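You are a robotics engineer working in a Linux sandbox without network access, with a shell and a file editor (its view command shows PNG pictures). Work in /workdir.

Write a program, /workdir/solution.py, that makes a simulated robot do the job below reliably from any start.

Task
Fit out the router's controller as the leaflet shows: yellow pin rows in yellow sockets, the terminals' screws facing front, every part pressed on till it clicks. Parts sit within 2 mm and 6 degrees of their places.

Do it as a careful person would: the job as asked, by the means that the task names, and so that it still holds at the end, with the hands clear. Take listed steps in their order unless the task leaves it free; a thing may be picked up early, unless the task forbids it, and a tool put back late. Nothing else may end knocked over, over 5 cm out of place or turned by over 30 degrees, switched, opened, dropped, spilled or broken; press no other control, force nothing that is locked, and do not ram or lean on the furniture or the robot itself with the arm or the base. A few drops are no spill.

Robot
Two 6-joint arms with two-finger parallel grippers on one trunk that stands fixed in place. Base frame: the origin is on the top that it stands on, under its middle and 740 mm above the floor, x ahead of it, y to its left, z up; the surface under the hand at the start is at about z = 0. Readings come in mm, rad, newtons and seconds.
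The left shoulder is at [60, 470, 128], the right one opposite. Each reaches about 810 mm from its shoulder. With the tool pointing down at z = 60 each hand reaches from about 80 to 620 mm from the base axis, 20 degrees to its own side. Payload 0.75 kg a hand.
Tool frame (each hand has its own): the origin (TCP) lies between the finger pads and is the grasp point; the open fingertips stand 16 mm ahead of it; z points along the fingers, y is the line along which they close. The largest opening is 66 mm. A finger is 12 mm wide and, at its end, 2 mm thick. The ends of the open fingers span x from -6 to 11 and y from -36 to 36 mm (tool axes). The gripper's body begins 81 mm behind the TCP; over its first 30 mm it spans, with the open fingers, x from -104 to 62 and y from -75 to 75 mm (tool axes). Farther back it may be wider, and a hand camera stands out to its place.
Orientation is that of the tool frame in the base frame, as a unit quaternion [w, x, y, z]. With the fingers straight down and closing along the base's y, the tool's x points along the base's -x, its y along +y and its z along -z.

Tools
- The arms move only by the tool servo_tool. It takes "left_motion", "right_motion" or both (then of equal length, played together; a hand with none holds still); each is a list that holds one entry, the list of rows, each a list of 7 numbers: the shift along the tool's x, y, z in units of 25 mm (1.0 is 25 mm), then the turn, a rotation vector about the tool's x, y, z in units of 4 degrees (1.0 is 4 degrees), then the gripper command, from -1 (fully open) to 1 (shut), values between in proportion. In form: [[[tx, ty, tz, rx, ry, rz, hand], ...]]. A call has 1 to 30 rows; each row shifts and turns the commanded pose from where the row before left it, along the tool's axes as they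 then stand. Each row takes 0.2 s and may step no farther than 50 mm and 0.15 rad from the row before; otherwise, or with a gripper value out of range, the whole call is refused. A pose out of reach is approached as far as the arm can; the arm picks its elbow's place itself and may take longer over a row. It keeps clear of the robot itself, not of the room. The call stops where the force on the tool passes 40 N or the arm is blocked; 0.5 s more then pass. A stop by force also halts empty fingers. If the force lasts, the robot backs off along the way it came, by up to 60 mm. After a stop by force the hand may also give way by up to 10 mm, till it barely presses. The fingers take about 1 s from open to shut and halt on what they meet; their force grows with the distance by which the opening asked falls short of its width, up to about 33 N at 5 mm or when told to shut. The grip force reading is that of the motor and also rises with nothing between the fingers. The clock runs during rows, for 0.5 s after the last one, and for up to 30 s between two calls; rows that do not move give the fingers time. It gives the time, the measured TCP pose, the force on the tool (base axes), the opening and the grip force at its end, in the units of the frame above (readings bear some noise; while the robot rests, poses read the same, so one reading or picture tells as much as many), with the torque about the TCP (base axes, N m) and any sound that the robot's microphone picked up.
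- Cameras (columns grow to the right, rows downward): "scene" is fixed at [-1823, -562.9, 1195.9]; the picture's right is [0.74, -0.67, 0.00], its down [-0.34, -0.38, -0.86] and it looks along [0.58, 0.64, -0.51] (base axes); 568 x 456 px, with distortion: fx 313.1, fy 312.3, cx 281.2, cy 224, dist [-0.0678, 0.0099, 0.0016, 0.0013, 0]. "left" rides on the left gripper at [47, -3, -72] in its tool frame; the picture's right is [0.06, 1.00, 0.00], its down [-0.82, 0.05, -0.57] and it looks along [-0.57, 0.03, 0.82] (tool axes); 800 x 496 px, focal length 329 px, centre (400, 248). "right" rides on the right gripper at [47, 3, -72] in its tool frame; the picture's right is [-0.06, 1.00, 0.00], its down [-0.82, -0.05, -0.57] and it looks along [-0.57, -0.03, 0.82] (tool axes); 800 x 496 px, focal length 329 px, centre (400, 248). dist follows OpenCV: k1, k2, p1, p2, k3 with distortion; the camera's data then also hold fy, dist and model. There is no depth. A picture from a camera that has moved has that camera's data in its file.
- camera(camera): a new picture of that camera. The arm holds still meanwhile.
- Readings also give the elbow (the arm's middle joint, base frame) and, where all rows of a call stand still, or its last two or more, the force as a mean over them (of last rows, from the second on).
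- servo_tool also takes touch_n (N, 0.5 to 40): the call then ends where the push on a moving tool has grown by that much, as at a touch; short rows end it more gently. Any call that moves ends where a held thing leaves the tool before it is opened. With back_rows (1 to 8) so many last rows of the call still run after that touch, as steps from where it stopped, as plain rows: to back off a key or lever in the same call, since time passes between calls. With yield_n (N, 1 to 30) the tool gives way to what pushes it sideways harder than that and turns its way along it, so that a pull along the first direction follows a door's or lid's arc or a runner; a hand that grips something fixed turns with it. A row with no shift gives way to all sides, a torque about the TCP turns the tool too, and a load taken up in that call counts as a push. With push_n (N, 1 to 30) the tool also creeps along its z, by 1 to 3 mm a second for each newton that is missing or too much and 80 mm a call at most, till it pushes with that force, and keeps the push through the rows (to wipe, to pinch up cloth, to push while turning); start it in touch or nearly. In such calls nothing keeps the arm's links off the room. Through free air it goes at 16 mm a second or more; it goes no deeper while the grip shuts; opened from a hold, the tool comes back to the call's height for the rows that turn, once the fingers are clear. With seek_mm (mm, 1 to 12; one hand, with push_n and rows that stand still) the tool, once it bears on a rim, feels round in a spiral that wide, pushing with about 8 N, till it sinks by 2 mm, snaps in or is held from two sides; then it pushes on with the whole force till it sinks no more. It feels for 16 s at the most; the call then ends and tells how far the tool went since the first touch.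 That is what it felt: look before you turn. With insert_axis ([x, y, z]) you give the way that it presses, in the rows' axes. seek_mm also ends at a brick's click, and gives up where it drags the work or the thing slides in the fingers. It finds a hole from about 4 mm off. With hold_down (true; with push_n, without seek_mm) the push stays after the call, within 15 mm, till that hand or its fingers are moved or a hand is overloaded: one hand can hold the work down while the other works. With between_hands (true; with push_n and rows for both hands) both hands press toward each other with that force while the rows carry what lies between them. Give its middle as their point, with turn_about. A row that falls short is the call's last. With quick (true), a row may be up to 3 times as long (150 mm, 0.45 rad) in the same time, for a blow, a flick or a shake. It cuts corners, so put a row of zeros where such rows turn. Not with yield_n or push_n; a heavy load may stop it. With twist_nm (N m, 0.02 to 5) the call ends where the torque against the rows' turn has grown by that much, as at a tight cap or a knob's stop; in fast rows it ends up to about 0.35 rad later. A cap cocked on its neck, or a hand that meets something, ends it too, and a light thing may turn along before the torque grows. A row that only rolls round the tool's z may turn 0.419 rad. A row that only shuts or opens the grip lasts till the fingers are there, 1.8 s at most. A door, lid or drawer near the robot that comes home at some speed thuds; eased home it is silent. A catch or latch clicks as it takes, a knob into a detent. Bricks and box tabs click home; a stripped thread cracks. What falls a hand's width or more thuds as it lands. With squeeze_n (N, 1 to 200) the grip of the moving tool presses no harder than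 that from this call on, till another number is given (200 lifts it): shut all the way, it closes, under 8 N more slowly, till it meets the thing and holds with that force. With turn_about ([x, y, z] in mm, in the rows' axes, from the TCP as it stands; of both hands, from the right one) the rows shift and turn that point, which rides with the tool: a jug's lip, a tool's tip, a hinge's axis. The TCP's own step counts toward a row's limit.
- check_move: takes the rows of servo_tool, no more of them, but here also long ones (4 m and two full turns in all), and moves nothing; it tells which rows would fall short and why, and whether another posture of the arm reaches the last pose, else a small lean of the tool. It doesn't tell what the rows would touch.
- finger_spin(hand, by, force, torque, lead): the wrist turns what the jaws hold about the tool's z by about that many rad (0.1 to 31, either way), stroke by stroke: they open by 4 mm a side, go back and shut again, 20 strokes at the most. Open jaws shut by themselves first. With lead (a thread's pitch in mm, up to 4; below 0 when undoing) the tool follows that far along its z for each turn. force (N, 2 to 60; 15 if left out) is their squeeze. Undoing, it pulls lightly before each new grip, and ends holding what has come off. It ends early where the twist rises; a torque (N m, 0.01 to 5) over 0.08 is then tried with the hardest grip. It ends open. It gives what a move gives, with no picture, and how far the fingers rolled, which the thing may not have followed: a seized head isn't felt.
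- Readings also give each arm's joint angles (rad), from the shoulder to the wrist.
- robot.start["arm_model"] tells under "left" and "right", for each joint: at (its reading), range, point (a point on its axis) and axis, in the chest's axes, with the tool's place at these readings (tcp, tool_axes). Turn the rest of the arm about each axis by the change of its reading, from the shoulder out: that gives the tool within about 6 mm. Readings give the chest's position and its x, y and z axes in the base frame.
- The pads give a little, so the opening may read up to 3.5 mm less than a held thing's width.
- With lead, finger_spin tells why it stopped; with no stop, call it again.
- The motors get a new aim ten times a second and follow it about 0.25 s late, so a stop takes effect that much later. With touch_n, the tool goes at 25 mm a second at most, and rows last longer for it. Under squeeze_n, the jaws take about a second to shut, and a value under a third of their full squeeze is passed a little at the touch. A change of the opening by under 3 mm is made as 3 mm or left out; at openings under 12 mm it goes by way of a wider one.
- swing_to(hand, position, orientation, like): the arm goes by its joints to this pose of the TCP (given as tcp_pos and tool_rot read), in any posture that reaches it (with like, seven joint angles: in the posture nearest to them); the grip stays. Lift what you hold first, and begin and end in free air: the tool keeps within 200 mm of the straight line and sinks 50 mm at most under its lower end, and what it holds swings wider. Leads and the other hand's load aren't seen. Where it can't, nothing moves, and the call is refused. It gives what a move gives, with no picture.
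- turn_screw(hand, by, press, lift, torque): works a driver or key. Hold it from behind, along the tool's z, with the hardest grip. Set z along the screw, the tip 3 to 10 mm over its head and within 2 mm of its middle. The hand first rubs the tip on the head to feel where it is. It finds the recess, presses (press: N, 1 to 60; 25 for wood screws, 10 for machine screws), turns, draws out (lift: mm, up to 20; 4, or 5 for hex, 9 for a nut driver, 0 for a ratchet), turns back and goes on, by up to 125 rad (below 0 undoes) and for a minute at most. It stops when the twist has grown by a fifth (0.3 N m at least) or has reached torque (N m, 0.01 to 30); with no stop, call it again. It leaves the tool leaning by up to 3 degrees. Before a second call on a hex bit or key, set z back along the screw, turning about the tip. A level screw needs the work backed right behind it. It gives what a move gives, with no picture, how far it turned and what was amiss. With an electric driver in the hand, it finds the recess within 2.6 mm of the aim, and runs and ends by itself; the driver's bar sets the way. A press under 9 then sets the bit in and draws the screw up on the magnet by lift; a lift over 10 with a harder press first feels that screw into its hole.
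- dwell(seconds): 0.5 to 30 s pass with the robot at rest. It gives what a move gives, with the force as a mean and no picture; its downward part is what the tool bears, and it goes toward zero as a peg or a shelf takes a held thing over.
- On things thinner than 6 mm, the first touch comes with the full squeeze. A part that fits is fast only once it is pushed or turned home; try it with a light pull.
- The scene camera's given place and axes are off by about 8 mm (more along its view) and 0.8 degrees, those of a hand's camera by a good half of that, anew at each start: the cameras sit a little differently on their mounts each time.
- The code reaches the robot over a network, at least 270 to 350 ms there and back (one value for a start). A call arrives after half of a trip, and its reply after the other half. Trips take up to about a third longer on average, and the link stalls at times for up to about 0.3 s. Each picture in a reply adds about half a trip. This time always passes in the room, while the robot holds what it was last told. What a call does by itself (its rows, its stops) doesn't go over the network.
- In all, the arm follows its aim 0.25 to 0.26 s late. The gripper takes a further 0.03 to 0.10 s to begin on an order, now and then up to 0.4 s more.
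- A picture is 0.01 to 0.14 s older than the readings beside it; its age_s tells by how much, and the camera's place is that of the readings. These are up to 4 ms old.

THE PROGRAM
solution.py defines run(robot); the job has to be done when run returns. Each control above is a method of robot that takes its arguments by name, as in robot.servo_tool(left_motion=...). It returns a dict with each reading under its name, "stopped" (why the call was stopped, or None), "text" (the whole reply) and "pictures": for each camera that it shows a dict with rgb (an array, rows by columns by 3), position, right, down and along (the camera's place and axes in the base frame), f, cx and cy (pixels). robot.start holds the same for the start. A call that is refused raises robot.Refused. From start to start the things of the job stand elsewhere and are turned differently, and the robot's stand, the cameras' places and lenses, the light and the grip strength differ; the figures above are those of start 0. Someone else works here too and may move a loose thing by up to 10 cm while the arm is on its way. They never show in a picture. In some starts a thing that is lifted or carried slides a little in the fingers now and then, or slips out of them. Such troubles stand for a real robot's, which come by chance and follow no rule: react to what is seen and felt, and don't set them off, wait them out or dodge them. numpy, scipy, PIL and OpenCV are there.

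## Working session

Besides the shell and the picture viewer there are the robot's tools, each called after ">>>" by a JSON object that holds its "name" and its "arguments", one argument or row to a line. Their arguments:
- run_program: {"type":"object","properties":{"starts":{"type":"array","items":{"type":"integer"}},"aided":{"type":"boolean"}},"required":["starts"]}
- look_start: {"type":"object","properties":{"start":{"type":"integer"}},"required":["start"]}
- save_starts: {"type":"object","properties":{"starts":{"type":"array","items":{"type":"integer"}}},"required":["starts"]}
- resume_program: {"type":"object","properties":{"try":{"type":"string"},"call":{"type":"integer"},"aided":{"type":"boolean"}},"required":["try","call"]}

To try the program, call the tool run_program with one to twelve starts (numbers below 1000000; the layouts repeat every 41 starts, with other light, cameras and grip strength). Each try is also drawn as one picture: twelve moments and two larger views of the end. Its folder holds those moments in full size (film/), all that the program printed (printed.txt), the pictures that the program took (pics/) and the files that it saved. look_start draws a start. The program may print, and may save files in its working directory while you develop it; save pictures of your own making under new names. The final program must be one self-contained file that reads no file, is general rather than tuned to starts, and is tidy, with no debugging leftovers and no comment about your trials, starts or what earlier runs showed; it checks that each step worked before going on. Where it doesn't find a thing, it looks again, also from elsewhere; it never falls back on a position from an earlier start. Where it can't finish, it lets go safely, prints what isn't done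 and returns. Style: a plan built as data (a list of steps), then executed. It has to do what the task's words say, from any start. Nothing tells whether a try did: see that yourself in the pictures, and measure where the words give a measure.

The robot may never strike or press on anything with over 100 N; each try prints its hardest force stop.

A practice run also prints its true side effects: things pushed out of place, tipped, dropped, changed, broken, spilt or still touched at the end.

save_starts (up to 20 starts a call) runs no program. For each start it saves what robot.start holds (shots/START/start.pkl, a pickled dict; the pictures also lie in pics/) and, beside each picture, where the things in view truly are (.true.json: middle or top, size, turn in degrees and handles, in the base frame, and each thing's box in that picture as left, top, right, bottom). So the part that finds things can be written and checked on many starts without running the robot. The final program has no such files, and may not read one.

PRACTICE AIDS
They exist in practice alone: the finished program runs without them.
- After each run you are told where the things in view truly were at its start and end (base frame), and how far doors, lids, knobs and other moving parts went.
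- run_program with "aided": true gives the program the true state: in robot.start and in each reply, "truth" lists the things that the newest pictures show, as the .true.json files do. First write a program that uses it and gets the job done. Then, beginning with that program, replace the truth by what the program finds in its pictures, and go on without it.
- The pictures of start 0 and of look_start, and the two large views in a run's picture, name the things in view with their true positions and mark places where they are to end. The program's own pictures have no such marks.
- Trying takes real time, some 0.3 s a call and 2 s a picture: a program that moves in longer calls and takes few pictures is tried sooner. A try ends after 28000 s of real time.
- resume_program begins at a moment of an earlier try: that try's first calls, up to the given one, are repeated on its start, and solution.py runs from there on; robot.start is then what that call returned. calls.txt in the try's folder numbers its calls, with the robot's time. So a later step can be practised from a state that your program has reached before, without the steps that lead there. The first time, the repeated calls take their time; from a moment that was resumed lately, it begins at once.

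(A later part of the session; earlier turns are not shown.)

View /workdir/runs/002_start1/pics/000_scene.png

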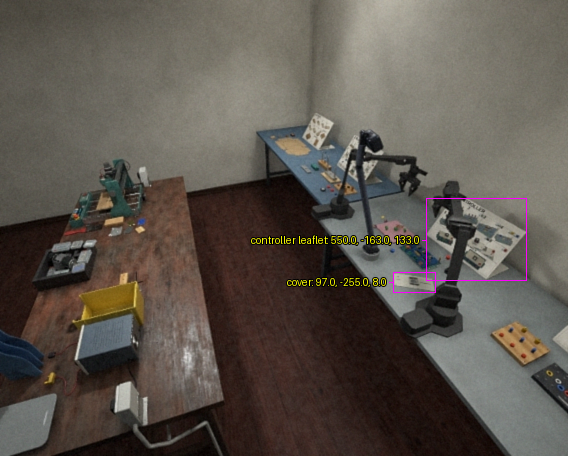

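View /workdir/runs/002_start1/pics/000_right.png

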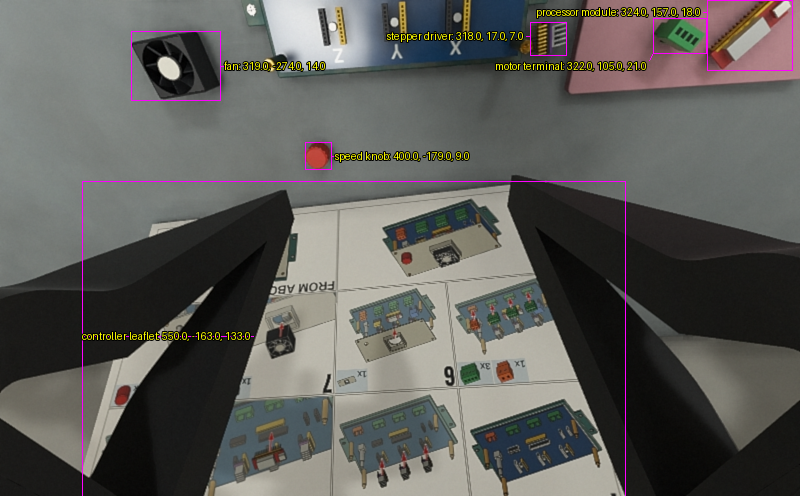

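View /workdir/runs/002_start1/pics/000_left.png

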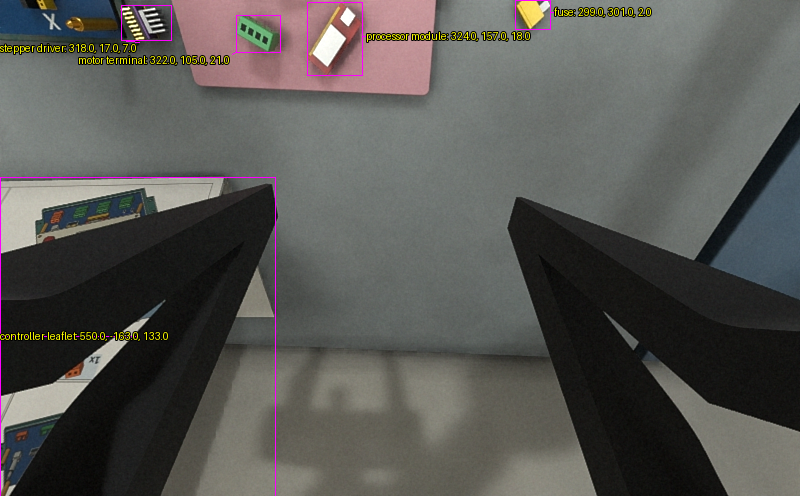

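```bash
cd /workdir; python3 -c "
import json,glob
for s in range(20):
    d=json.load(open(f'shots/{s}/pics/000_scene.true.json'))
    print('---',s)
    for t in d['things']:
        print('  ',{k:v for k,v in t.items() if k!='box'})
" | sed "s/'//g" | cut -c1-200 | head -220
```

```text
--- 0
   {name: stepper driver, centre: [301.0, 189.0, 17.0], size: [15.0, 20.0, 22.0], yaw: 155.0, tilt: 100, foot_top_z: [8.0, 27.0]}
   {name: stepper driver, centre: [348.0, 289.0, 11.0], size: [15.0, 20.0, 22.0], yaw: 14.0, tilt: 180, foot_top_z: [0.0, 22.0]}
   {name: cover, centre: [237.0, -287.0, 8.0], size: [196.0, 88.0, 15.0], yaw: 105.0, tilt: 0, foot_top_z: [0.0, 15.0]}
   {name: fan, centre: [80.0, -313.0, 14.0], size: [40.0, 40.0, 28.0], yaw: 92.0, tilt: 0, foot_top_z: [0.0, 28.0]}
   {name: controller leaflet, centre: [488.0, -112.0, 133.0], size: [420.0, 193.0, 265.0], yaw: -101.0, tilt: 0, foot_top_z: [0.0, 265.0]}
--- 1
   {name: stepper driver, centre: [318.0, 17.0, 7.0], size: [15.0, 20.0, 22.0], yaw: 100.0, tilt: 100, foot_top_z: [-2.0, 17.0]}
   {name: processor module, centre: [324.0, 157.0, 18.0], size: [45.0, 18.0, 16.0], yaw: -39.0, tilt: 0, foot_top_z: [10.0, 26.0]}
   {name: fuse, centre: [299.0, 301.0, 2.0], size: [19.0, 5.0, 19.0], yaw: 44.0, tilt: 87, foot_top_z: [-1.0, 6.0]}
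   {name: motor terminal, centre: [322.0, 105.0, 21.0], size: [23.0, 12.0, 22.0], yaw: -117.0, tilt: 0, foot_top_z: [10.0, 32.0]}
   {name: cover, centre: [97.0, -255.0, 8.0], size: [196.0, 88.0, 15.0], yaw: 147.0, tilt: 0, foot_top_z: [0.0, 15.0]}
   {name: fan, centre: [319.0, -274.0, 14.0], size: [40.0, 40.0, 28.0], yaw: -85.0, tilt: 0, foot_top_z: [0.0, 28.0]}
   {name: speed knob, centre: [400.0, -179.0, 9.0], size: [20.0, 20.0, 18.0], yaw: -1.0, tilt: 0, foot_top_z: [0.0, 18.0]}
   {name: controller leaflet, centre: [550.0, -163.0, 133.0], size: [420.0, 193.0, 265.0], yaw: -86.0, tilt: 0, foot_top_z: [0.0, 265.0]}
--- 2
   {name: stepper driver, centre: [303.0, 145.0, 17.0], size: [15.0, 20.0, 22.0], yaw: 0.0, tilt: 100, foot_top_z: [8.0, 27.0]}
   {name: stepper driver, centre: [375.0, 198.0, 7.0], size: [15.0, 20.0, 22.0], yaw: 176.0, tilt: 100, foot_top_z: [-2.0, 17.0]}
   {name: stepper driver, centre: [395.0, 157.0, 11.0], size: [15.0, 20.0, 22.0], yaw: -150.0, tilt: 180, foot_top_z: [0.0, 22.0]}
   {name: processor module, centre: [140.0, 141.0, 8.0], size: [45.0, 18.0, 16.0], yaw: -131.0, tilt: 0, foot_top_z: [0.0, 16.0]}
   {name: motor terminal, centre: [303.0, 105.0, 21.0], size: [23.0, 12.0, 22.0], yaw: -83.0, tilt: 0, foot_top_z: [10.0, 32.0]}
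   {name: motor terminal, centre: [257.0, 193.0, 21.0], size: [23.0, 12.0, 22.0], yaw: -65.0, tilt: 0, foot_top_z: [10.0, 32.0]}
   {name: motor terminal, centre: [231.0, 137.0, 21.0], size: [23.0, 12.0, 22.0], yaw: -60.0, tilt: 0, foot_top_z: [10.0, 32.0]}
   {name: cover, centre: [223.0, -286.0, 8.0], size: [196.0, 88.0, 15.0], yaw: 7.0, tilt: 0, foot_top_z: [0.0, 15.0]}
   {name: fan, centre: [396.0, -263.0, 14.0], size: [40.0, 40.0, 28.0], yaw: 132.0, tilt: 0, foot_top_z: [0.0, 28.0]}
   {name: controller leaflet, centre: [560.0, -71.0, 133.0], size: [420.0, 193.0, 265.0], yaw: -88.0, tilt: 0, foot_top_z: [0.0, 265.0]}
--- 3
   {name: stepper driver, centre: [435.0, 281.0, 11.0], size: [15.0, 20.0, 22.0], yaw: 23.0, tilt: 180, foot_top_z: [0.0, 22.0]}
   {name: processor module, centre: [345.0, 264.0, 18.0], size: [45.0, 18.0, 16.0], yaw: 5.0, tilt: 0, foot_top_z: [10.0, 26.0]}
   {name: relay, centre: [417.0, 310.0, 8.0], size: [20.0, 16.0, 24.0], yaw: -107.0, tilt: 90, foot_top_z: [0.0, 16.0]}
   {name: fuse, centre: [318.0, 354.0, 2.0], size: [19.0, 5.0, 19.0], yaw: 91.0, tilt: 87, foot_top_z: [-1.0, 6.0]}
   {name: motor terminal, centre: [254.0, 245.0, 21.0], size: [23.0, 12.0, 22.0], yaw: -123.0, tilt: 0, foot_top_z: [10.0, 32.0]}
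   {name: motor terminal, centre: [310.0, 208.0, 21.0], size: [23.0, 12.0, 22.0], yaw: -85.0, tilt: 0, foot_top_z: [10.0, 32.0]}
   {name: motor terminal, centre: [268.0, 198.0, 21.0], size: [23.0, 12.0, 22.0], yaw: -89.0, tilt: 0, foot_top_z: [10.0, 32.0]}
   {name: cover, centre: [184.0, -283.0, 8.0], size: [196.0, 88.0, 15.0], yaw: -137.0, tilt: 0, foot_top_z: [0.0, 15.0]}
   {name: fan, centre: [364.0, -118.0, 14.0], size: [40.0, 40.0, 28.0], yaw: 148.0, tilt: 0, foot_top_z: [0.0, 28.0]}
   {name: speed knob, centre: [319.0, -379.0, 9.0], size: [20.0, 20.0, 18.0], yaw: -51.0, tilt: 0, foot_top_z: [0.0, 18.0]}
   {name: controller leaflet, centre: [528.0, 5.0, 133.0], size: [420.0, 193.0, 265.0], yaw: -89.0, tilt: 0, foot_top_z: [0.0, 265.0]}
--- 4
   {name: stepper driver, centre: [423.0, -96.0, 11.0], size: [15.0, 20.0, 22.0], yaw: 53.0, tilt: 180, foot_top_z: [0.0, 22.0]}
   {name: processor module, centre: [198.0, 355.0, 8.0], size: [45.0, 18.0, 16.0], yaw: 166.0, tilt: 0, foot_top_z: [0.0, 16.0]}
   {name: fuse, centre: [395.0, -185.0, 2.0], size: [19.0, 5.0, 19.0], yaw: 91.0, tilt: 87, foot_top_z: [-1.0, 6.0]}
   {name: motor terminal, centre: [255.0, 159.0, 21.0], size: [23.0, 12.0, 22.0], yaw: -69.0, tilt: 0, foot_top_z: [10.0, 32.0]}
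   {name: motor terminal, centre: [240.0, 233.0, 21.0], size: [23.0, 12.0, 22.0], yaw: -60.0, tilt: 0, foot_top_z: [10.0, 32.0]}
   {name: motor terminal, centre: [298.0, 156.0, 21.0], size: [23.0, 12.0, 22.0], yaw: -66.0, tilt: 0, foot_top_z: [10.0, 32.0]}
   {name: power terminal, centre: [238.0, -47.0, 16.0], size: [17.0, 12.0, 22.0], yaw: 127.0, tilt: 90, foot_top_z: [10.0, 22.0]}
   {name: cover, centre: [81.0, -170.0, 8.0], size: [196.0, 88.0, 15.0], yaw: 147.0, tilt: 0, foot_top_z: [0.0, 15.0]}
   {name: fan, centre: [258.0, -272.0, 14.0], size: [40.0, 40.0, 28.0], yaw: 131.0, tilt: 0, foot_top_z: [0.0, 28.0]}
   {name: speed knob, centre: [423.0, -320.0, 9.0], size: [20.0, 20.0, 18.0], yaw: -128.0, tilt: 0, foot_top_z: [0.0, 18.0]}
   {name: controller leaflet, centre: [559.0, -33.0, 133.0], size: [420.0, 193.0, 265.0], yaw: -96.0, tilt: 0, foot_top_z: [0.0, 265.0]}
--- 5
   {name: stepper driver, centre: [364.0, 150.0, 17.0], size: [15.0, 20.0, 22.0], yaw: 163.0, tilt: 100, foot_top_z: [8.0, 27.0]}
   {name: processor module, centre: [430.0, -107.0, 8.0], size: [45.0, 18.0, 16.0], yaw: -72.0, tilt: 0, foot_top_z: [0.0, 16.0]}
   {name: fuse, centre: [309.0, -278.0, 2.0], size: [19.0, 5.0, 19.0], yaw: 39.0, tilt: 87, foot_top_z: [-1.0, 6.0]}
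   {name: motor terminal, centre: [301.0, 92.0, 21.0], size: [23.0, 12.0, 22.0], yaw: -106.0, tilt: 0, foot_top_z: [10.0, 32.0]}
   {name: motor terminal, centre: [277.0, 159.0, 21.0], size: [23.0, 12.0, 22.0], yaw: -110.0, tilt: 0, foot_top_z: [10.0, 32.0]}
   {name: motor terminal, centre: [270.0, 109.0, 21.0], size: [23.0, 12.0, 22.0], yaw: -90.0, tilt: 0, foot_top_z: [10.0, 32.0]}
   {name: power terminal, centre: [264.0, 10.0, 8.0], size: [17.0, 12.0, 22.0], yaw: -145.0, tilt: 99, foot_top_z: [0.0, 16.0]}
   {name: cover, centre: [276.0, -411.0, 8.0], size: [196.0, 88.0, 15.0], yaw: -132.0, tilt: 0, foot_top_z: [0.0, 15.0]}
   {name: fan, centre: [402.0, -247.0, 14.0], size: [40.0, 40.0, 28.0], yaw: 14.0, tilt: 0, foot_top_z: [0.0, 28.0]}
   {name: controller leaflet, centre: [600.0, -98.0, 133.0], size: [420.0, 193.0, 265.0], yaw: -92.0, tilt: 0, foot_top_z: [0.0, 265.0]}
--- 6
   {name: stepper driver, centre: [452.0, 339.0, 11.0], size: [15.0, 20.0, 22.0], yaw: 36.0, tilt: 180, foot_top_z: [0.0, 22.0]}
   {name: stepper driver, centre: [375.0, 236.0, 17.0], size: [15.0, 20.0, 22.0], yaw: 8.0, tilt: 100, foot_top_z: [8.0, 27.0]}
   {name: stepper driver, centre: [421.0, 387.0, 11.0], size: [15.0, 20.0, 22.0], yaw: 160.0, tilt: 180, foot_top_z: [0.0, 22.0]}
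   {name: processor module, centre: [425.0, 248.0, 12.0], size: [45.0, 18.0, 16.0], yaw: -36.0, tilt: 36, foot_top_z: [-1.0, 24.0]}
   {name: relay, centre: [282.0, 216.0, 18.0], size: [20.0, 16.0, 24.0], yaw: 50.0, tilt: 90, foot_top_z: [10.0, 26.0]}
   {name: motor terminal, centre: [322.0, 274.0, 21.0], size: [23.0, 12.0, 22.0], yaw: -79.0, tilt: 0, foot_top_z: [10.0, 32.0]}
   {name: motor terminal, centre: [302.0, 339.0, 21.0], size: [23.0, 12.0, 22.0], yaw: -101.0, tilt: 0, foot_top_z: [10.0, 32.0]}
   {name: motor terminal, centre: [358.0, 283.0, 21.0], size: [23.0, 12.0, 22.0], yaw: -66.0, tilt: 0, foot_top_z: [10.0, 32.0]}
   {name: power terminal, centre: [269.0, 160.0, 9.0], size: [17.0, 12.0, 22.0], yaw: 114.0, tilt: 90, foot_top_z: [0.0, 17.0]}
   {name: cover, centre: [145.0, -144.0, 8.0], size: [196.0, 88.0, 15.0], yaw: 62.0, tilt: 0, foot_top_z: [0.0, 15.0]}
   {name: fan, centre: [427.0, 140.0, 14.0], size: [40.0, 40.0, 28.0], yaw: -77.0, tilt: 0, foot_top_z: [0.0, 28.0]}
   {name: speed knob, centre: [441.0, -159.0, 9.0], size: [20.0, 20.0, 18.0], yaw: 45.0, tilt: 0, foot_top_z: [0.0, 18.0]}
   {name: heel post, centre: [385.0, -530.0, 31.0], size: [18.0, 18.0, 42.0], yaw: -90.0, tilt: 0, foot_top_z: [10.0, 52.0]}
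   {name: stop pin, centre: [330.0, -560.0, 26.0], size: [12.0, 12.0, 36.0], yaw: -90.0, tilt: 0, foot_top_z: [8.0, 44.0]}
   {name: heel post, centre: [385.0, -590.0, 31.0], size: [18.0, 18.0, 42.0], yaw: -90.0, tilt: 0, foot_top_z: [10.0, 52.0]}
   {name: stop pin, centre: [330.0, -612.0, 26.0], size: [12.0, 12.0, 36.0], yaw: -90.0, tilt: 0, foot_top_z: [8.0, 44.0]}
--- 7
   {name: stepper driver, centre: [185.0, 384.0, 11.0], size: [15.0, 20.0, 22.0], yaw: -93.0, tilt: 180, foot_top_z: [0.0, 22.0]}
   {name: stepper driver, centre: [237.0, 69.0, 7.0], size: [15.0, 20.0, 22.0], yaw: 13.0, tilt: 100, foot_top_z: [-2.0, 17.0]}
   {name: stepper driver, centre: [336.0, 130.0, 17.0], size: [15.0, 20.0, 22.0], yaw: -87.0, tilt: 100, foot_top_z: [8.0, 27.0]}
   {name: processor module, centre: [421.0, 234.0, 14.0], size: [45.0, 18.0, 16.0], yaw: -27.0, tilt: 20, foot_top_z: [-1.0, 30.0]}
   {name: relay, centre: [461.0, 345.0, 8.0], size: [20.0, 16.0, 24.0], yaw: 116.0, tilt: 90, foot_top_z: [0.0, 16.0]}
   {name: fuse, centre: [431.0, 281.0, 2.0], size: [19.0, 5.0, 19.0], yaw: -162.0, tilt: 87, foot_top_z: [-1.0, 6.0]}
   {name: motor terminal, centre: [348.0, 335.0, 21.0], size: [23.0, 12.0, 22.0], yaw: -71.0, tilt: 0, foot_top_z: [10.0, 32.0]}
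   {name: motor terminal, centre: [261.0, 330.0, 16.0], size: [23.0, 12.0, 22.0], yaw: -92.0, tilt: 90, foot_top_z: [10.0, 22.0]}
   {name: motor terminal, centre: [359.0, 223.0, 21.0], size: [23.0, 12.0, 22.0], yaw: -75.0, tilt: 0, foot_top_z: [10.0, 32.0]}
   {name: power terminal, centre: [257.0, 144.0, 16.0], size: [17.0, 12.0, 22.0], yaw: -107.0, tilt: 90, foot_top_z: [10.0, 22.0]}
   {name: cover, centre: [324.0, -301.0, 8.0], size: [196.0, 88.0, 15.0], yaw: -4.0, tilt: 0, foot_top_z: [0.0, 15.0]}
   {name: fan, centre: [467.0, -16.0, 14.0], size: [40.0, 40.0, 28.0], yaw: 75.0, tilt: 0, foot_top_z: [0.0, 28.0]}
   {name: speed knob, centre: [346.0, -189.0, 9.0], size: [20.0, 20.0, 18.0], yaw: -142.0, tilt: 0, foot_top_z: [0.0, 18.0]}
   {name: heel post, centre: [385.0, -530.0, 31.0], size: [18.0, 18.0, 42.0], yaw: -90.0, tilt: 0, foot_top_z: [10.0, 52.0]}
   {name: stop pin, centre: [330.0, -560.0, 26.0], size: [12.0, 12.0, 36.0], yaw: -90.0, tilt: 0, foot_top_z: [8.0, 44.0]}
   {name: heel post, centre: [385.0, -590.0, 31.0], size: [18.0, 18.0, 42.0], yaw: -90.0, tilt: 0, foot_top_z: [10.0, 52.0]}
--- 8
   {name: stepper driver, centre: [264.0, 212.0, 17.0], size: [15.0, 20.0, 22.0], yaw: -117.0, tilt: 100, foot_top_z: [8.0, 27.0]}
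   {name: stepper driver, centre: [376.0, 64.0, 11.0], size: [15.0, 20.0, 22.0], yaw: 21.0, tilt: 180, foot_top_z: [0.0, 22.0]}
   {name: processor module, centre: [425.0, 196.0, 8.0], size: [45.0, 18.0, 16.0], yaw: 84.0, tilt: 0, foot_top_z: [0.0, 16.0]}
   {name: cover, centre: [197.0, -320.0, 8.0], size: [196.0, 88.0, 15.0], yaw: -16.0, tilt: 0, foot_top_z: [0.0, 15.0]}
   {name: fan, centre: [100.0, -102.0, 14.0], size: [40.0, 40.0, 28.0], yaw: -95.0, tilt: 0, foot_top_z: [0.0, 28.0]}
   {name: speed knob, centre: [361.0, -310.0, 9.0], size: [20.0, 20.0, 18.0], yaw: -28.0, tilt: 0, foot_top_z: [0.0, 18.0]}
   {name: controller leaflet, centre: [518.0, -97.0, 133.0], size: [420.0, 193.0, 265.0], yaw: -91.0, tilt: 0, foot_top_z: [0.0, 265.0]}
--- 9
   {name: stepper driver, centre: [369.0, 224.0, 11.0], size: [15.0, 20.0, 22.0], yaw: 82.0, tilt: 180, foot_top_z: [0.0, 22.0]}
   {name: processor module, centre: [275.0, 111.0, 18.0], size: [45.0, 18.0, 16.0], yaw: -140.0, tilt: 0, foot_top_z: [10.0, 26.0]}
   {name: fuse, centre: [243.0, 253.0, 2.0], size: [19.0, 5.0, 19.0], yaw: -2.0, tilt: 87, foot_top_z: [-1.0, 6.0]}
   {name: motor terminal, centre: [243.0, 187.0, 21.0], size: [23.0, 12.0, 22.0], yaw: -102.0, tilt: 0, foot_top_z: [10.0, 32.0]}
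   {name: motor terminal, centre: [224.0, 147.0, 16.0], size: [23.0, 12.0, 22.0], yaw: -179.0, tilt: 90, foot_top_z: [10.0, 22.0]}
   {name: power terminal, centre: [223.0, 106.0, 21.0], size: [17.0, 12.0, 22.0], yaw: -114.0, tilt: 0, foot_top_z: [10.0, 32.0]}
   {name: cover, centre: [190.0, -290.0, 8.0], size: [196.0, 88.0, 15.0], yaw: -177.0, tilt: 0, foot_top_z: [0.0, 15.0]}
   {name: fan, centre: [332.0, -105.0, 14.0], size: [40.0, 40.0, 28.0], yaw: 137.0, tilt: 0, foot_top_z: [0.0, 28.0]}
   {name: speed knob, centre: [339.0, -200.0, 9.0], size: [20.0, 20.0, 18.0], yaw: 65.0, tilt: 0, foot_top_z: [0.0, 18.0]}
   {name: controller leaflet, centre: [493.0, -6.0, 133.0], size: [420.0, 193.0, 265.0], yaw: -91.0, tilt: 0, foot_top_z: [0.0, 265.0]}
--- 10
   {name: stepper driver, centre: [260.0, 328.0, 11.0], size: [15.0, 20.0, 22.0], yaw: 131.0, tilt: 180, foot_top_z: [0.0, 22.0]}
   {name: stepper driver, centre: [301.0, -27.0, 17.0], size: [15.0, 20.0, 22.0], yaw: -179.0, tilt: 100, foot_top_z: [8.0, 27.0]}
   {name: processor module, centre: [402.0, -29.0, 8.0], size: [45.0, 18.0, 16.0], yaw: 74.0, tilt: 0, foot_top_z: [0.0, 16.0]}
   {name: fuse, centre: [304.0, -205.0, 2.0], size: [19.0, 5.0, 19.0], yaw: 69.0, tilt: 87, foot_top_z: [-1.0, 6.0]}
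   {name: motor terminal, centre: [301.0, 240.0, 16.0], size: [23.0, 12.0, 22.0], yaw: 47.0, tilt: 90, foot_top_z: [10.0, 22.0]}
   {name: motor terminal, centre: [263.0, 126.0, 21.0], size: [23.0, 12.0, 22.0], yaw: -114.0, tilt: 0, foot_top_z: [10.0, 32.0]}
   {name: cover, centre: [160.0, -260.0, 8.0], size: [196.0, 88.0, 15.0], yaw: 153.0, tilt: 0, foot_top_z: [0.0, 15.0]}
   {name: fan, centre: [124.0, -28.0, 14.0], size: [40.0, 40.0, 28.0], yaw: -85.0, tilt: 0, foot_top_z: [0.0, 28.0]}
   {name: speed knob, centre: [296.0, -323.0, 9.0], size: [20.0, 20.0, 18.0], yaw: -66.0, tilt: 0, foot_top_z: [0.0, 18.0]}
   {name: controller leaflet, centre: [569.0, -65.0, 133.0], size: [420.0, 193.0, 265.0], yaw: -93.0, tilt: 0, foot_top_z: [0.0, 265.0]}
--- 11
   {name: stepper driver, centre: [359.0, 217.0, 11.0], size: [15.0, 20.0, 22.0], yaw: -4.0, tilt: 180, foot_top_z: [0.0, 22.0]}
   {name: stepper driver, centre: [340.0, 96.0, 11.0], size: [15.0, 20.0, 22.0], yaw: -121.0, tilt: 180, foot_top_z: [0.0, 22.0]}
   {name: relay, centre: [365.0, 167.0, 8.0], size: [20.0, 16.0, 24.0], yaw: -64.0, tilt: 90, foot_top_z: [0.0, 16.0]}
   {name: fuse, centre: [337.0, -5.0, 2.0], size: [19.0, 5.0, 19.0], yaw: 12.0, tilt: 87, foot_top_z: [-1.0, 6.0]}
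   {name: cover, centre: [25.0, -205.0, 8.0], size: [196.0, 88.0, 15.0], yaw: 121.0, tilt: 0, foot_top_z: [0.0, 15.0]}
   {name: fan, centre: [359.0, -453.0, 14.0], size: [40.0, 40.0, 28.0], yaw: 162.0, tilt: 0, foot_top_z: [0.0, 28.0]}
   {name: speed knob, centre: [366.0, -88.0, 9.0], size: [20.0, 20.0, 18.0], yaw: 116.0, tilt: 0, foot_top_z: [0.0, 18.0]}
   {name: controller leaflet, centre: [507.0, -164.0, 133.0], size: [420.0, 193.0, 265.0], yaw: -85.0, tilt: 0, foot_top_z: [0.0, 265.0]}
--- 12
   {name: stepper driver, centre: [411.0, -24.0, 7.0], size: [15.0, 20.0, 22.0], yaw: -2.0, tilt: 100, foot_top_z: [-2.0, 17.0]}
   {name: stepper driver, centre: [330.0, 277.0, 17.0], size: [15.0, 20.0, 22.0], yaw: 27.0, tilt: 100, foot_top_z: [8.0, 27.0]}
   {name: stepper driver, centre: [263.0, -138.0, 17.0], size: [15.0, 20.0, 22.0], yaw: 37.0, tilt: 100, foot_top_z: [8.0, 27.0]}
   {name: processor module, centre: [562.0, 246.0, 8.0], size: [45.0, 18.0, 16.0], yaw: -123.0, tilt: 0, foot_top_z: [0.0, 16.0]}
   {name: relay, centre: [400.0, 169.0, 18.0], size: [20.0, 16.0, 24.0], yaw: 139.0, tilt: 90, foot_top_z: [10.0, 26.0]}
   {name: motor terminal, centre: [309.0, 230.0, 21.0], size: [23.0, 12.0, 22.0], yaw: -92.0, tilt: 0, foot_top_z: [10.0, 32.0]}
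   {name: motor terminal, centre: [372.0, 236.0, 21.0], size: [23.0, 12.0, 22.0], yaw: -91.0, tilt: 0, foot_top_z: [10.0, 32.0]}
   {name: motor terminal, centre: [274.0, 168.0, 21.0], size: [23.0, 12.0, 22.0], yaw: -116.0, tilt: 0, foot_top_z: [10.0, 32.0]}
   {name: power terminal, centre: [309.0, 128.0, 21.0], size: [17.0, 12.0, 22.0], yaw: -81.0, tilt: 0, foot_top_z: [10.0, 32.0]}
   {name: cover, centre: [175.0, -267.0, 8.0], size: [196.0, 88.0, 15.0], yaw: 27.0, tilt: 0, foot_top_z: [0.0, 15.0]}
   {name: fan, centre: [457.0, -146.0, 14.0], size: [40.0, 40.0, 28.0], yaw: -178.0, tilt: 0, foot_top_z: [0.0, 28.0]}
   {name: speed knob, centre: [312.0, -330.0, 9.0], size: [20.0, 20.0, 18.0], yaw: -59.0, tilt: 0, foot_top_z: [0.0, 18.0]}
   {name: controller leaflet, centre: [615.0, -24.0, 133.0], size: [420.0, 193.0, 265.0], yaw: -89.0, tilt: 0, foot_top_z: [0.0, 265.0]}
--- 13
   {name: stepper driver, centre: [293.0, -225.0, 11.0], size: [15.0, 20.0, 22.0], yaw: -167.0, tilt: 180, foot_top_z: [0.0, 22.0]}
   {name: processor module, centre: [310.0, 164.0, 18.0], size: [45.0, 18.0, 16.0], yaw: -12.0, tilt: 0, foot_top_z: [10.0, 26.0]}
   {name: fuse, centre: [402.0, -41.0, 2.0], size: [19.0, 5.0, 19.0], yaw: 52.0, tilt: 87, foot_top_z: [-1.0, 6.0]}
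   {name: motor terminal, centre: [252.0, 179.0, 21.0], size: [23.0, 12.0, 22.0], yaw: -77.0, tilt: 0, foot_top_z: [10.0, 32.0]}
   {name: motor terminal, centre: [271.0, 104.0, 16.0], size: [23.0, 12.0, 22.0], yaw: -13.0, tilt: 90, foot_top_z: [10.0, 22.0]}
   {name: cover, centre: [374.0, -438.0, 8.0], size: [196.0, 88.0, 15.0], yaw: -114.0, tilt: 0, foot_top_z: [0.0, 15.0]}
   {name: speed knob, centre: [403.0, -123.0, 9.0], size: [20.0, 20.0, 18.0], yaw: 161.0, tilt: 0, foot_top_z: [0.0, 18.0]}
   {name: controller leaflet, centre: [564.0, -17.0, 133.0], size: [420.0, 193.0, 265.0], yaw: -90.0, tilt: 0, foot_top_z: [0.0, 265.0]}
--- 14
   {name: stepper driver, centre: [451.0, 162.0, 11.0], size: [15.0, 20.0, 22.0], yaw: 1.0, tilt: 180, foot_top_z: [0.0, 22.0]}
   {name: stepper driver, centre: [424.0, 288.0, 11.0], size: [15.0, 20.0, 22.0], yaw: -88.0, tilt: 180, foot_top_z: [0.0, 22.0]}
   {name: stepper driver, centre: [347.0, 38.0, 17.0], size: [15.0, 20.0, 22.0], yaw: 40.0, tilt: 100, foot_top_z: [8.0, 27.0]}
   {name: fuse, centre: [297.0, -13.0, 12.0], size: [19.0, 5.0, 19.0], yaw: -94.0, tilt: 87, foot_top_z: [9.0, 16.0]}
   {name: motor terminal, centre: [344.0, 126.0, 21.0], size: [23.0, 12.0, 22.0], yaw: -58.0, tilt: 0, foot_top_z: [10.0, 32.0]}
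   {name: motor terminal, centre: [352.0, 200.0, 21.0], size: [23.0, 12.0, 22.0], yaw: -109.0, tilt: 0, foot_top_z: [10.0, 32.0]}
   {name: motor terminal, centre: [302.0, 194.0, 16.0], size: [23.0, 12.0, 22.0], yaw: -91.0, tilt: 90, foot_top_z: [10.0, 22.0]}
   {name: cover, centre: [206.0, -370.0, 8.0], size: [196.0, 88.0, 15.0], yaw: 101.0, tilt: 0, foot_top_z: [0.0, 15.0]}
   {name: fan, centre: [439.0, -408.0, 14.0], size: [40.0, 40.0, 28.0], yaw: 103.0, tilt: 0, foot_top_z: [0.0, 28.0]}
   {name: speed knob, centre: [323.0, -251.0, 9.0], size: [20.0, 20.0, 18.0], yaw: 64.0, tilt: 0, foot_top_z: [0.0, 18.0]}
   {name: controller leaflet, centre: [574.0, -26.0, 133.0], size: [420.0, 193.0, 265.0], yaw: -87.0, tilt: 0, foot_top_z: [0.0, 265.0]}
--- 15
   {name: stepper driver, centre: [323.0, 244.0, 17.0], size: [15.0, 20.0, 22.0], yaw: 69.0, tilt: 100, foot_top_z: [8.0, 27.0]}
   {name: stepper driver, centre: [424.0, -40.0, 11.0], size: [15.0, 20.0, 22.0], yaw: 144.0, tilt: 180, foot_top_z: [0.0, 22.0]}
   {name: processor module, centre: [181.0, 68.0, 8.0], size: [45.0, 18.0, 16.0], yaw: 117.0, tilt: 0, foot_top_z: [0.0, 16.0]}
   {name: relay, centre: [368.0, 7.0, 18.0], size: [20.0, 16.0, 24.0], yaw: 83.0, tilt: 90, foot_top_z: [10.0, 26.0]}
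   {name: fuse, centre: [477.0, 344.0, 2.0], size: [19.0, 5.0, 19.0], yaw: -112.0, tilt: 87, foot_top_z: [-1.0, 6.0]}
   {name: motor terminal, centre: [356.0, 289.0, 16.0], size: [23.0, 12.0, 22.0], yaw: -136.0, tilt: 90, foot_top_z: [10.0, 22.0]}
   {name: motor terminal, centre: [381.0, 221.0, 21.0], size: [23.0, 12.0, 22.0], yaw: -71.0, tilt: 0, foot_top_z: [10.0, 32.0]}
   {name: motor terminal, centre: [342.0, 201.0, 21.0], size: [23.0, 12.0, 22.0], yaw: -77.0, tilt: 0, foot_top_z: [10.0, 32.0]}
   {name: power terminal, centre: [269.0, 124.0, 9.0], size: [17.0, 12.0, 22.0], yaw: 173.0, tilt: 90, foot_top_z: [0.0, 17.0]}
   {name: cover, centre: [286.0, -244.0, 8.0], size: [196.0, 88.0, 15.0], yaw: -72.0, tilt: 0, foot_top_z: [0.0, 15.0]}
   {name: fan, centre: [459.0, -107.0, 14.0], size: [40.0, 40.0, 28.0], yaw: 87.0, tilt: 0, foot_top_z: [0.0, 28.0]}
   {name: speed knob, centre: [484.0, -178.0, 9.0], size: [20.0, 20.0, 18.0], yaw: 126.0, tilt: 0, foot_top_z: [0.0, 18.0]}
   {name: controller leaflet, centre: [623.0, 46.0, 133.0], size: [420.0, 193.0, 265.0], yaw: -88.0, tilt: 0, foot_top_z: [0.0, 265.0]}
--- 16
   {name: stepper driver, centre: [448.0, 63.0, 11.0], size: [15.0, 20.0, 22.0], yaw: 25.0, tilt: 180, foot_top_z: [0.0, 22.0]}
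   {name: stepper driver, centre: [395.0, 245.0, 17.0], size: [15.0, 20.0, 22.0], yaw: -100.0, tilt: 100, foot_top_z: [8.0, 27.0]}
   {name: stepper driver, centre: [347.0, 299.0, 17.0], size: [15.0, 20.0, 22.0], yaw: 106.0, tilt: 100, foot_top_z: [8.0, 27.0]}
   {name: processor module, centre: [231.0, -74.0, 8.0], size: [45.0, 18.0, 16.0], yaw: 37.0, tilt: 0, foot_top_z: [0.0, 16.0]}
   {name: relay, centre: [419.0, 417.0, 8.0], size: [20.0, 16.0, 24.0], yaw: 145.0, tilt: 90, foot_top_z: [0.0, 16.0]}
   {name: fuse, centre: [437.0, -47.0, 2.0], size: [19.0, 5.0, 19.0], yaw: 4.0, tilt: 87, foot_top_z: [-1.0, 6.0]}
   {name: motor terminal, centre: [322.0, 345.0, 16.0], size: [23.0, 12.0, 22.0], yaw: 115.0, tilt: 90, foot_top_z: [10.0, 22.0]}
   {name: motor terminal, centre: [309.0, 293.0, 21.0], size: [23.0, 12.0, 22.0], yaw: -82.0, tilt: 0, foot_top_z: [10.0, 32.0]}
   {name: motor terminal, centre: [287.0, 231.0, 16.0], size: [23.0, 12.0, 22.0], yaw: 97.0, tilt: 90, foot_top_z: [10.0, 22.0]}
   {name: power terminal, centre: [283.0, 121.0, 16.0], size: [17.0, 12.0, 22.0], yaw: 10.0, tilt: 90, foot_top_z: [10.0, 22.0]}
   {name: cover, centre: [155.0, -217.0, 8.0], size: [196.0, 88.0, 15.0], yaw: -148.0, tilt: 0, foot_top_z: [0.0, 15.0]}
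   {name: fan, centre: [310.0, -227.0, 14.0], size: [40.0, 40.0, 28.0], yaw: 117.0, tilt: 0, foot_top_z: [0.0, 28.0]}
   {name: speed knob, centre: [406.0, -296.0, 9.0], size: [20.0, 20.0, 18.0], yaw: -138.0, tilt: 0, foot_top_z: [0.0, 18.0]}
   {name: controller leaflet, centre: [602.0, 98.0, 133.0], size: [420.0, 193.0, 265.0], yaw: -93.0, tilt: 0, foot_top_z: [0.0, 265.0]}
--- 17
   {name: stepper driver, centre: [342.0, 243.0, 11.0], size: [15.0, 20.0, 22.0], yaw: -89.0, tilt: 180, foot_top_z: [0.0, 22.0]}
   {name: stepper driver, centre: [361.0, -140.0, 11.0], size: [15.0, 20.0, 22.0], yaw: -56.0, tilt: 180, foot_top_z: [0.0, 22.0]}
   {name: fuse, centre: [406.0, 73.0, 2.0], size: [19.0, 5.0, 19.0], yaw: -1.0, tilt: 87, foot_top_z: [-1.0, 6.0]}
   {name: motor terminal, centre: [328.0, 107.0, 21.0], size: [23.0, 12.0, 22.0], yaw: -80.0, tilt: 0, foot_top_z: [10.0, 32.0]}
   {name: motor terminal, centre: [283.0, 93.0, 21.0], size: [23.0, 12.0, 22.0], yaw: -89.0, tilt: 0, foot_top_z: [10.0, 32.0]}
   {name: motor terminal, centre: [274.0, 141.0, 21.0], size: [23.0, 12.0, 22.0], yaw: -120.0, tilt: 0, foot_top_z: [10.0, 32.0]}
   {name: cover, centre: [447.0, -455.0, 8.0], size: [196.0, 88.0, 15.0], yaw: -131.0, tilt: 0, foot_top_z: [0.0, 15.0]}
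   {name: fan, centre: [128.0, -226.0, 14.0], size: [40.0, 40.0, 28.0], yaw: 177.0, tilt: 0, foot_top_z: [0.0, 28.0]}
   {name: speed knob, centre: [405.0, -137.0, 9.0], size: [20.0, 20.0, 18.0], yaw: 56.0, tilt: 0, foot_top_z: [0.0, 18.0]}
   {name: controller leaflet, centre: [557.0, -46.0, 133.0], size: [420.0, 193.0, 265.0], yaw: -88.0, tilt: 0, foot_top_z: [0.0, 265.0]}
--- 18
   {name: stepper driver, centre: [479.0, 161.0, 11.0], size: [15.0, 20.0, 22.0], yaw: 24.0, tilt: 180, foot_top_z: [0.0, 22.0]}
   {name: stepper driver, centre: [334.0, 171.0, 17.0], size: [15.0, 20.0, 22.0], yaw: -25.0, tilt: 100, foot_top_z: [8.0, 27.0]}
   {name: stepper driver, centre: [324.0, 61.0, 11.0], size: [15.0, 20.0, 22.0], yaw: -91.0, tilt: 91, foot_top_z: [3.0, 18.0]}
   {name: relay, centre: [433.0, 307.0, 8.0], size: [20.0, 16.0, 24.0], yaw: -108.0, tilt: 90, foot_top_z: [0.0, 16.0]}
   {name: fuse, centre: [373.0, 130.0, 12.0], size: [19.0, 5.0, 19.0], yaw: -166.0, tilt: 87, foot_top_z: [9.0, 16.0]}
   {name: motor terminal, centre: [290.0, 249.0, 21.0], size: [23.0, 12.0, 22.0], yaw: -83.0, tilt: 0, foot_top_z: [10.0, 32.0]}
   {name: cover, centre: [221.0, -345.0, 8.0], size: [196.0, 88.0, 15.0], yaw: -93.0, tilt: 0, foot_top_z: [0.0, 15.0]}
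   {name: fan, centre: [191.0, -67.0, 14.0], size: [40.0, 40.0, 28.0], yaw: 156.0, tilt: 0, foot_top_z: [0.0, 28.0]}
   {name: speed knob, centre: [498.0, -372.0, 9.0], size: [20.0, 20.0, 18.0], yaw: -14.0, tilt: 0, foot_top_z: [0.0, 18.0]}
   {name: controller leaflet, centre: [550.0, -94.0, 133.0], size: [420.0, 193.0, 265.0], yaw: -84.0, tilt: 0, foot_top_z: [0.0, 265.0]}
```

```bash
mkdir -p /workdir/dev && cd /workdir && cat > dev/base0.py <<'EOF'
import numpy as np, time, pickle
from scipy.spatial.transform import Rotation as Rot
def qR(q): return Rot.from_quat([q[1],q[2],q[3],q[0]]).as_matrix()
def Rq(R):
    q=Rot.from_matrix(R).as_quat(); return [float(q[3]),float(q[0]),float(q[1]),float(q[2])]
def rz(a): return Rot.from_euler('z',a,degrees=True).as_matrix()
def ry(a): return Rot.from_euler('y',a,degrees=True).as_matrix()
def rx(a): return Rot.from_euler('x',a,degrees=True).as_matrix()
DOWN=np.diag([-1.,1,-1])
class Arm:
    def __init__(s,robot,side):
        s.r=robot; s.side=side; s.last=robot.start
        s.p=np.array(robot.start[side+'_tcp_pos'],float); s.R=qR(robot.start[side+'_tool_rot']); s.g=-1
    def rows(s,p,R,g=None,step=45,ang=0.14):
        g=s.g if g is None else g
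        p=np.array(p,float); rv=Rot.from_matrix(s.R.T@R).as_rotvec()
        n=int(max(1,np.ceil(np.linalg.norm(p-s.p)/step),np.ceil(np.linalg.norm(rv)/ang)))
        rows=[];Rc=s.R.copy();d=(p-s.p)/n
        for i in range(n):
            rows.append([*(Rc.T@d/25),*(rv/n/np.radians(4)),g]); Rc=Rc@Rot.from_rotvec(rv/n).as_matrix()
        return [[float(x) for x in r] for r in rows]
    def go(s,p,R,g=None,**k):
        rows=s.rows(p,R,g)
        while rows:
            t=time.time()
            o=s.r.servo_tool(**{s.side+'_motion':[rows[:30]]},**k); rows=rows[30:]
        s.p=np.array(p,float);s.R=R
        if g is not None: s.g=g
        s.last=o
        mp=np.array(o[s.side+'_tcp_pos']);mR=qR(o[s.side+'_tool_rot'])
        print(s.side,'t',o['time'],'cmd',np.round(s.p,1),'err',np.round(mp-s.p,1),np.round(np.degrees(Rot.from_matrix(mR@R.T).as_rotvec()),2),'F',o[s.side+'_force'],o['stopped'],list(o.get('pictures',{})),round(time.time()-t,2))
        return o
EOF
cat dev/base0.py > solution.py; cat >> solution.py <<'EOF'
def run(robot):
    print(robot.start.keys()); print(dir(robot))
    for t in robot.start.get('truth',[]): print(t)
    L=Arm(robot,'left');R=Arm(robot,'right')
    o=L.go([300,330,300],DOWN)
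    print(o['text'])
    o=R.go([300,-160,300],ry(-20)@DOWN)
    print(o['text'])
    o=robot.camera(camera='right'); print(o.keys()); print(o['text'])
    R.go([380,-160,260],ry(-20)@DOWN)
    o=robot.camera(camera='right')
    R.go([250,-100,250],ry(35)@DOWN)
    o=robot.camera(camera='right')
    for t in o.get('truth',[]): print(t)
    R.go([250,-100,120],ry(35)@DOWN)
    o=robot.camera(camera='right')
    for t in o.get('truth',[]): print(t)
    L.go([250,200,200],ry(35)@DOWN)
    o=robot.camera(camera='left')
    for t in o.get('truth',[]): print(t)
EOF
```

```text
(no output)
```

>>> {"name": "run_program", "arguments": {
  "starts": [1],
  "aided": true
}}

```text
start 1: the program ran to its end; ended at 12 s after 11 calls; force stops 0; side effects: none; picture: runs/003_start1/film.png
truly, at the start (base frame, mm): stepper driver middle [318.0, 17.0, 7.0], turned 100.0 degrees; processor module middle [324.0, 157.0, 18.0], turned -39.0 degrees; fuse middle [299.0, 301.0, 2.0], turned 44.0 degrees; motor terminal middle [322.0, 105.0, 21.0], turned -117.0 degrees; cover middle [97.0, -255.0, 8.0], turned 147.0 degrees; fan middle [319.0, -274.0, 14.0], turned -85.0 degrees; speed knob middle [400.0, -179.0, 9.0], turned -1.0 degrees; controller leaflet middle [550.0, -163.0, 133.0], turned -86.0 degrees
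truly, at the end (base frame, mm): stepper driver middle [182.0, 218.0, 11.0], turned -4.0 degrees; stepper driver middle [278.0, 238.0, 11.0], turned -100.0 degrees; processor module middle [324.0, 157.0, 18.0], turned -39.0 degrees; relay middle [140.0, -16.0, 8.0], turned 28.0 degrees; fuse middle [299.0, 301.0, 2.0], turned 44.0 degrees; motor terminal middle [276.0, 134.0, 21.0], turned -81.0 degrees; motor terminal middle [229.0, 165.0, 21.0], turned -107.0 degrees; motor terminal middle [322.0, 105.0, 21.0], turned -117.0 degrees; power terminal middle [238.0, -32.0, 16.0], turned -121.0 degrees; cover middle [97.0, -255.0, 8.0], turned 147.0 degrees; fan middle [319.0, -274.0, 14.0], turned -85.0 degrees; speed knob middle [400.0, -179.0, 9.0], turned -1.0 degrees; controller leaflet middle [550.0, -163.0, 133.0], turned -86.0 degrees
12.0, 22.0], 'yaw': -121.0, 'tilt': 90, 'foot_top_z': [10.0, 22.0]}
{'name': 'cover', 'centre': [97.0, -255.0, 8.0], 'size': [196.0, 88.0, 15.0], 'yaw': 147.0, 'tilt': 0, 'foot_top_z': [0.0, 15.0]}
{'name': 'fan', 'centre': [319.0, -274.0, 14.0], 'size': [40.0, 40.0, 28.0], 'yaw': -85.0, 'tilt': 0, 'foot_top_z': [0.0, 28.0]}
{'name': 'speed knob', 'centre': [400.0, -179.0, 9.0], 'size': [20.0, 20.0, 18.0], 'yaw': -1.0, 'tilt': 0, 'foot_top_z': [0.0, 18.0]}
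{'name': 'controller leaflet', 'centre': [550.0, -163.0, 133.0], 'size': [420.0, 193.0, 265.0], 'yaw': -86.0, 'tilt': 0, 'foot_top_z': [0.0, 265.0]}
left t 11.7 cmd [250. 200. 200.] err [0.8 3.8 1.9] [-0.11 -1.03  0.03] F [-8.5, 7.5, -4.9] None [] 0.85
{'name': 'stepper driver', 'centre': [182.0, 218.0, 11.0], 'size': [15.0, 20.0, 22.0], 'yaw': -4.0, 'tilt': 180, 'foot_top_z': [0.0, 22.0]}
{'name': 'stepper driver', 'centre': [278.0, 238.0, 11.0], 'size': [15.0, 20.0, 22.0], 'yaw': -100.0, 'tilt': 180, 'foot_top_z': [0.0, 22.0]}
{'name': 'processor module', 'centre': [324.0, 157.0, 18.0], 'size': [45.0, 18.0, 16.0], 'yaw': -39.0, 'tilt': 0, 'foot_top_z': [10.0, 26.0]}
{'name': 'relay', 'centre': [140.0, -16.0, 8.0], 'size': [20.0, 16.0, 24.0], 'yaw': 28.0, 'tilt': 90, 'foot_top_z': [0.0, 16.0]}
{'name': 'fuse', 'centre': [299.0, 301.0, 2.0], 'size': [19.0, 5.0, 19.0], 'yaw': 44.0, 'tilt': 87, 'foot_top_z': [-1.0, 6.0]}
{'name': 'motor terminal', 'centre': [276.0, 134.0, 21.0], 'size': [23.0, 12.0, 22.0], 'yaw': -81.0, 'tilt': 0, 'foot_top_z': [10.0, 32.0]}
{'name': 'motor terminal', 'centre': [229.0, 165.0, 21.0], 'size': [23.0, 12.0, 22.0], 'yaw': -107.0, 'tilt': 0, 'foot_top_z': [10.0, 32.0]}
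{'name': 'motor terminal', 'centre': [322.0, 105.0, 21.0], 'size': [23.0, 12.0, 22.0], 'yaw': -117.0, 'tilt': 0, 'foot_top_z': [10.0, 32.0]}
{'name': 'power terminal', 'centre': [238.0, -32.0, 16.0], 'size': [17.0, 12.0, 22.0], 'yaw': -121.0, 'tilt': 90, 'foot_top_z': [10.0, 22.0]}
{'name': 'cover', 'centre': [97.0, -255.0, 8.0], 'size': [196.0, 88.0, 15.0], 'yaw': 147.0, 'tilt': 0, 'foot_top_z': [0.0, 15.0]}
{'name': 'fan', 'centre': [319.0, -274.0, 14.0], 'size': [40.0, 40.0, 28.0], 'yaw': -85.0, 'tilt': 0, 'foot_top_z': [0.0, 28.0]}
{'name': 'speed knob', 'centre': [400.0, -179.0, 9.0], 'size': [20.0, 20.0, 18.0], 'yaw': -1.0, 'tilt': 0, 'foot_top_z': [0.0, 18.0]}
{'name': 'controller leaflet', 'centre': [550.0, -163.0, 133.0], 'size': [420.0, 193.0, 265.0], 'yaw': -86.0, 'tilt': 0, 'foot_top_z': [0.0, 265.0]}
```

```bash
cd /workdir/runs/003_start1; ls . pics film; cat calls.txt; grep -v "^{" printed.txt
```

```text
.:
calls.txt
film
film.png
pics
printed.txt
solution.py

film:
00_0s.png
01_0s.png
02_5s.png
03_5s.png
04_5s.png
05_5s.png
06_12s.png
07_12s.png
08_12s.png
09_12s.png
10_12s.png
11_12s.png

pics:
000_left.json
000_left.png
000_right.json
000_right.png
000_scene.json
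000_scene.png
003_right.json
003_right.png
005_right.json
005_right.png
008_right.json
008_right.png
010_right.json
010_right.png
013_left.json
013_left.png
1 1.6 s servo_tool
2 3.1 s servo_tool
3 3.4 s camera
4 4.8 s servo_tool
5 5.1 s camera
6 7.5 s servo_tool
7 7.8 s camera
8 9.3 s servo_tool
9 9.7 s camera
10 11.7 s servo_tool
11 11.9 s camera
dict_keys(['stopped', 'text', 'time', 'left_tcp_pos', 'left_tool_rot', 'left_force', 'left_moment', 'left_opening', 'left_grip_force', 'left_joint angles', 'left_elbow', 'right_tcp_pos', 'right_tool_rot', 'right_force', 'right_moment', 'right_opening', 'right_grip_force', 'right_joint angles', 'right_elbow', 'chest position', 'chest axes', 'truth', 'pictures', 'arm_model'])
['Refused', '__class__', '__delattr__', '__dict__', '__dir__', '__doc__', '__eq__', '__firstlineno__', '__format__', '__ge__', '__getattr__', '__getattribute__', '__getstate__', '__gt__', '__hash__', '__init__', '__init_subclass__', '__le__', '__lt__', '__module__', '__ne__', '__new__', '__reduce__', '__reduce_ex__', '__repr__', '__setattr__', '__sizeof__', '__static_attributes__', '__str__', '__subclasshook__', '__weakref__', '_answer', '_n', 'start']
left t 1.6 cmd [300. 330. 300.] err [ 2.6 -2.1 -0.7] [0.11 0.11 0.23] F [7.2, -4.8, 5.0] None [] 1.06
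time: 1.6
left_tcp_pos: [302.6, 327.9, 299.3]
left_tool_rot: [-0.001, -0.002, 1.0, 0.001]
left_force: [7.2, -4.8, 5.0]
left_moment: [-0.1, -0.23, 0.05]
left_opening: 65.9
left_grip_force: 0.0
left_joint angles: [0.531, -0.232, 0.0, 1.583, 0.0, 1.794, 0.532]
left_elbow: [50.2, 476.0, 433.9]
right_tcp_pos: [341.2, -96.2, 233.3]
right_tool_rot: [-0.004, 0.0, 1.0, -0.005]
right_force: [5.2, 7.2, 5.1]
right_moment: [-0.19, 0.16, -0.01]
right_opening: 65.9
right_grip_force: 0.0
right_joint angles: [0.925, 0.414, 0.0, 0.974, 0.002, 1.766, 0.923]
right_elbow: [165.1, -330.1, 379.2]
left joints allow a turn about the tool's z of: [3.491, -2.443]
chest position: [-0.0, -0.0, 128.0]
chest axes: [[1.0, 0.0, 0.0], [0.0, 1.0, 0.0], [0.0, 0.0, 1.0]]
right t 3.1 cmd [ 300. -160.  300.] err [ 2.7  2.9 -5.1] [-0.34  0.89 -0.06] F [6.3, 9.5, 7.4] None [] 0.77
time: 3.1
left_tcp_pos: [302.4, 328.4, 299.0]
left_tool_rot: [-0.002, -0.002, 1.0, 0.0]
left_force: [6.5, -4.7, 5.5]
left_moment: [-0.07, -0.2, 0.02]
left_opening: 65.9
left_grip_force: 0.0
left_joint angles: [0.527, -0.234, 0.0, 1.585, 0.002, 1.794, 0.529]
left_elbow: [50.2, 476.0, 433.9]
right_tcp_pos: [302.7, -157.1, 294.9]
right_tool_rot: [0.166, 0.0, 0.986, -0.003]
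right_force: [6.3, 9.5, 7.4]
right_moment: [-0.12, 0.18, 0.01]
right_opening: 65.9
right_grip_force: 0.0
right_joint angles: [1.056, 0.023, 0.0, 1.358, -0.291, 1.597, 1.023]
right_elbow: [92.9, -412.0, 427.0]
right joints allow a turn about the tool's z of: [1.92, -4.014]
chest position: [-0.0, -0.0, 128.0]
chest axes: [[1.0, 0.0, 0.0], [0.0, 1.0, 0.0], [0.0, 0.0, 1.0]]
dict_keys(['stopped', 'text', 'taken', 'truth', 'pictures'])
taken
right t 4.8 cmd [ 380. -160.  260.] err [-5.9 -2.3  2.3] [0.23 0.08 0.04] F [-5.6, -8.9, -6.3] None [] 0.8
right t 7.5 cmd [ 250. -100.  250.] err [ 2.4 -3.9  4.5] [ 0.11 -0.92 -0.03] F [-10.0, -12.7, -6.9] None [] 1.6
right t 9.3 cmd [ 250. -100.  120.] err [ 2.4 -0.5  7.7] [ 0.62 -0.7   0.05] F [1.1, 1.6, 3.8] None [] 0.71
left t 11.7 cmd [250. 200. 200.] err [0.8 3.8 1.9] [-0.11 -1.03  0.03] F [-8.5, 7.5, -4.9] None [] 0.85
```

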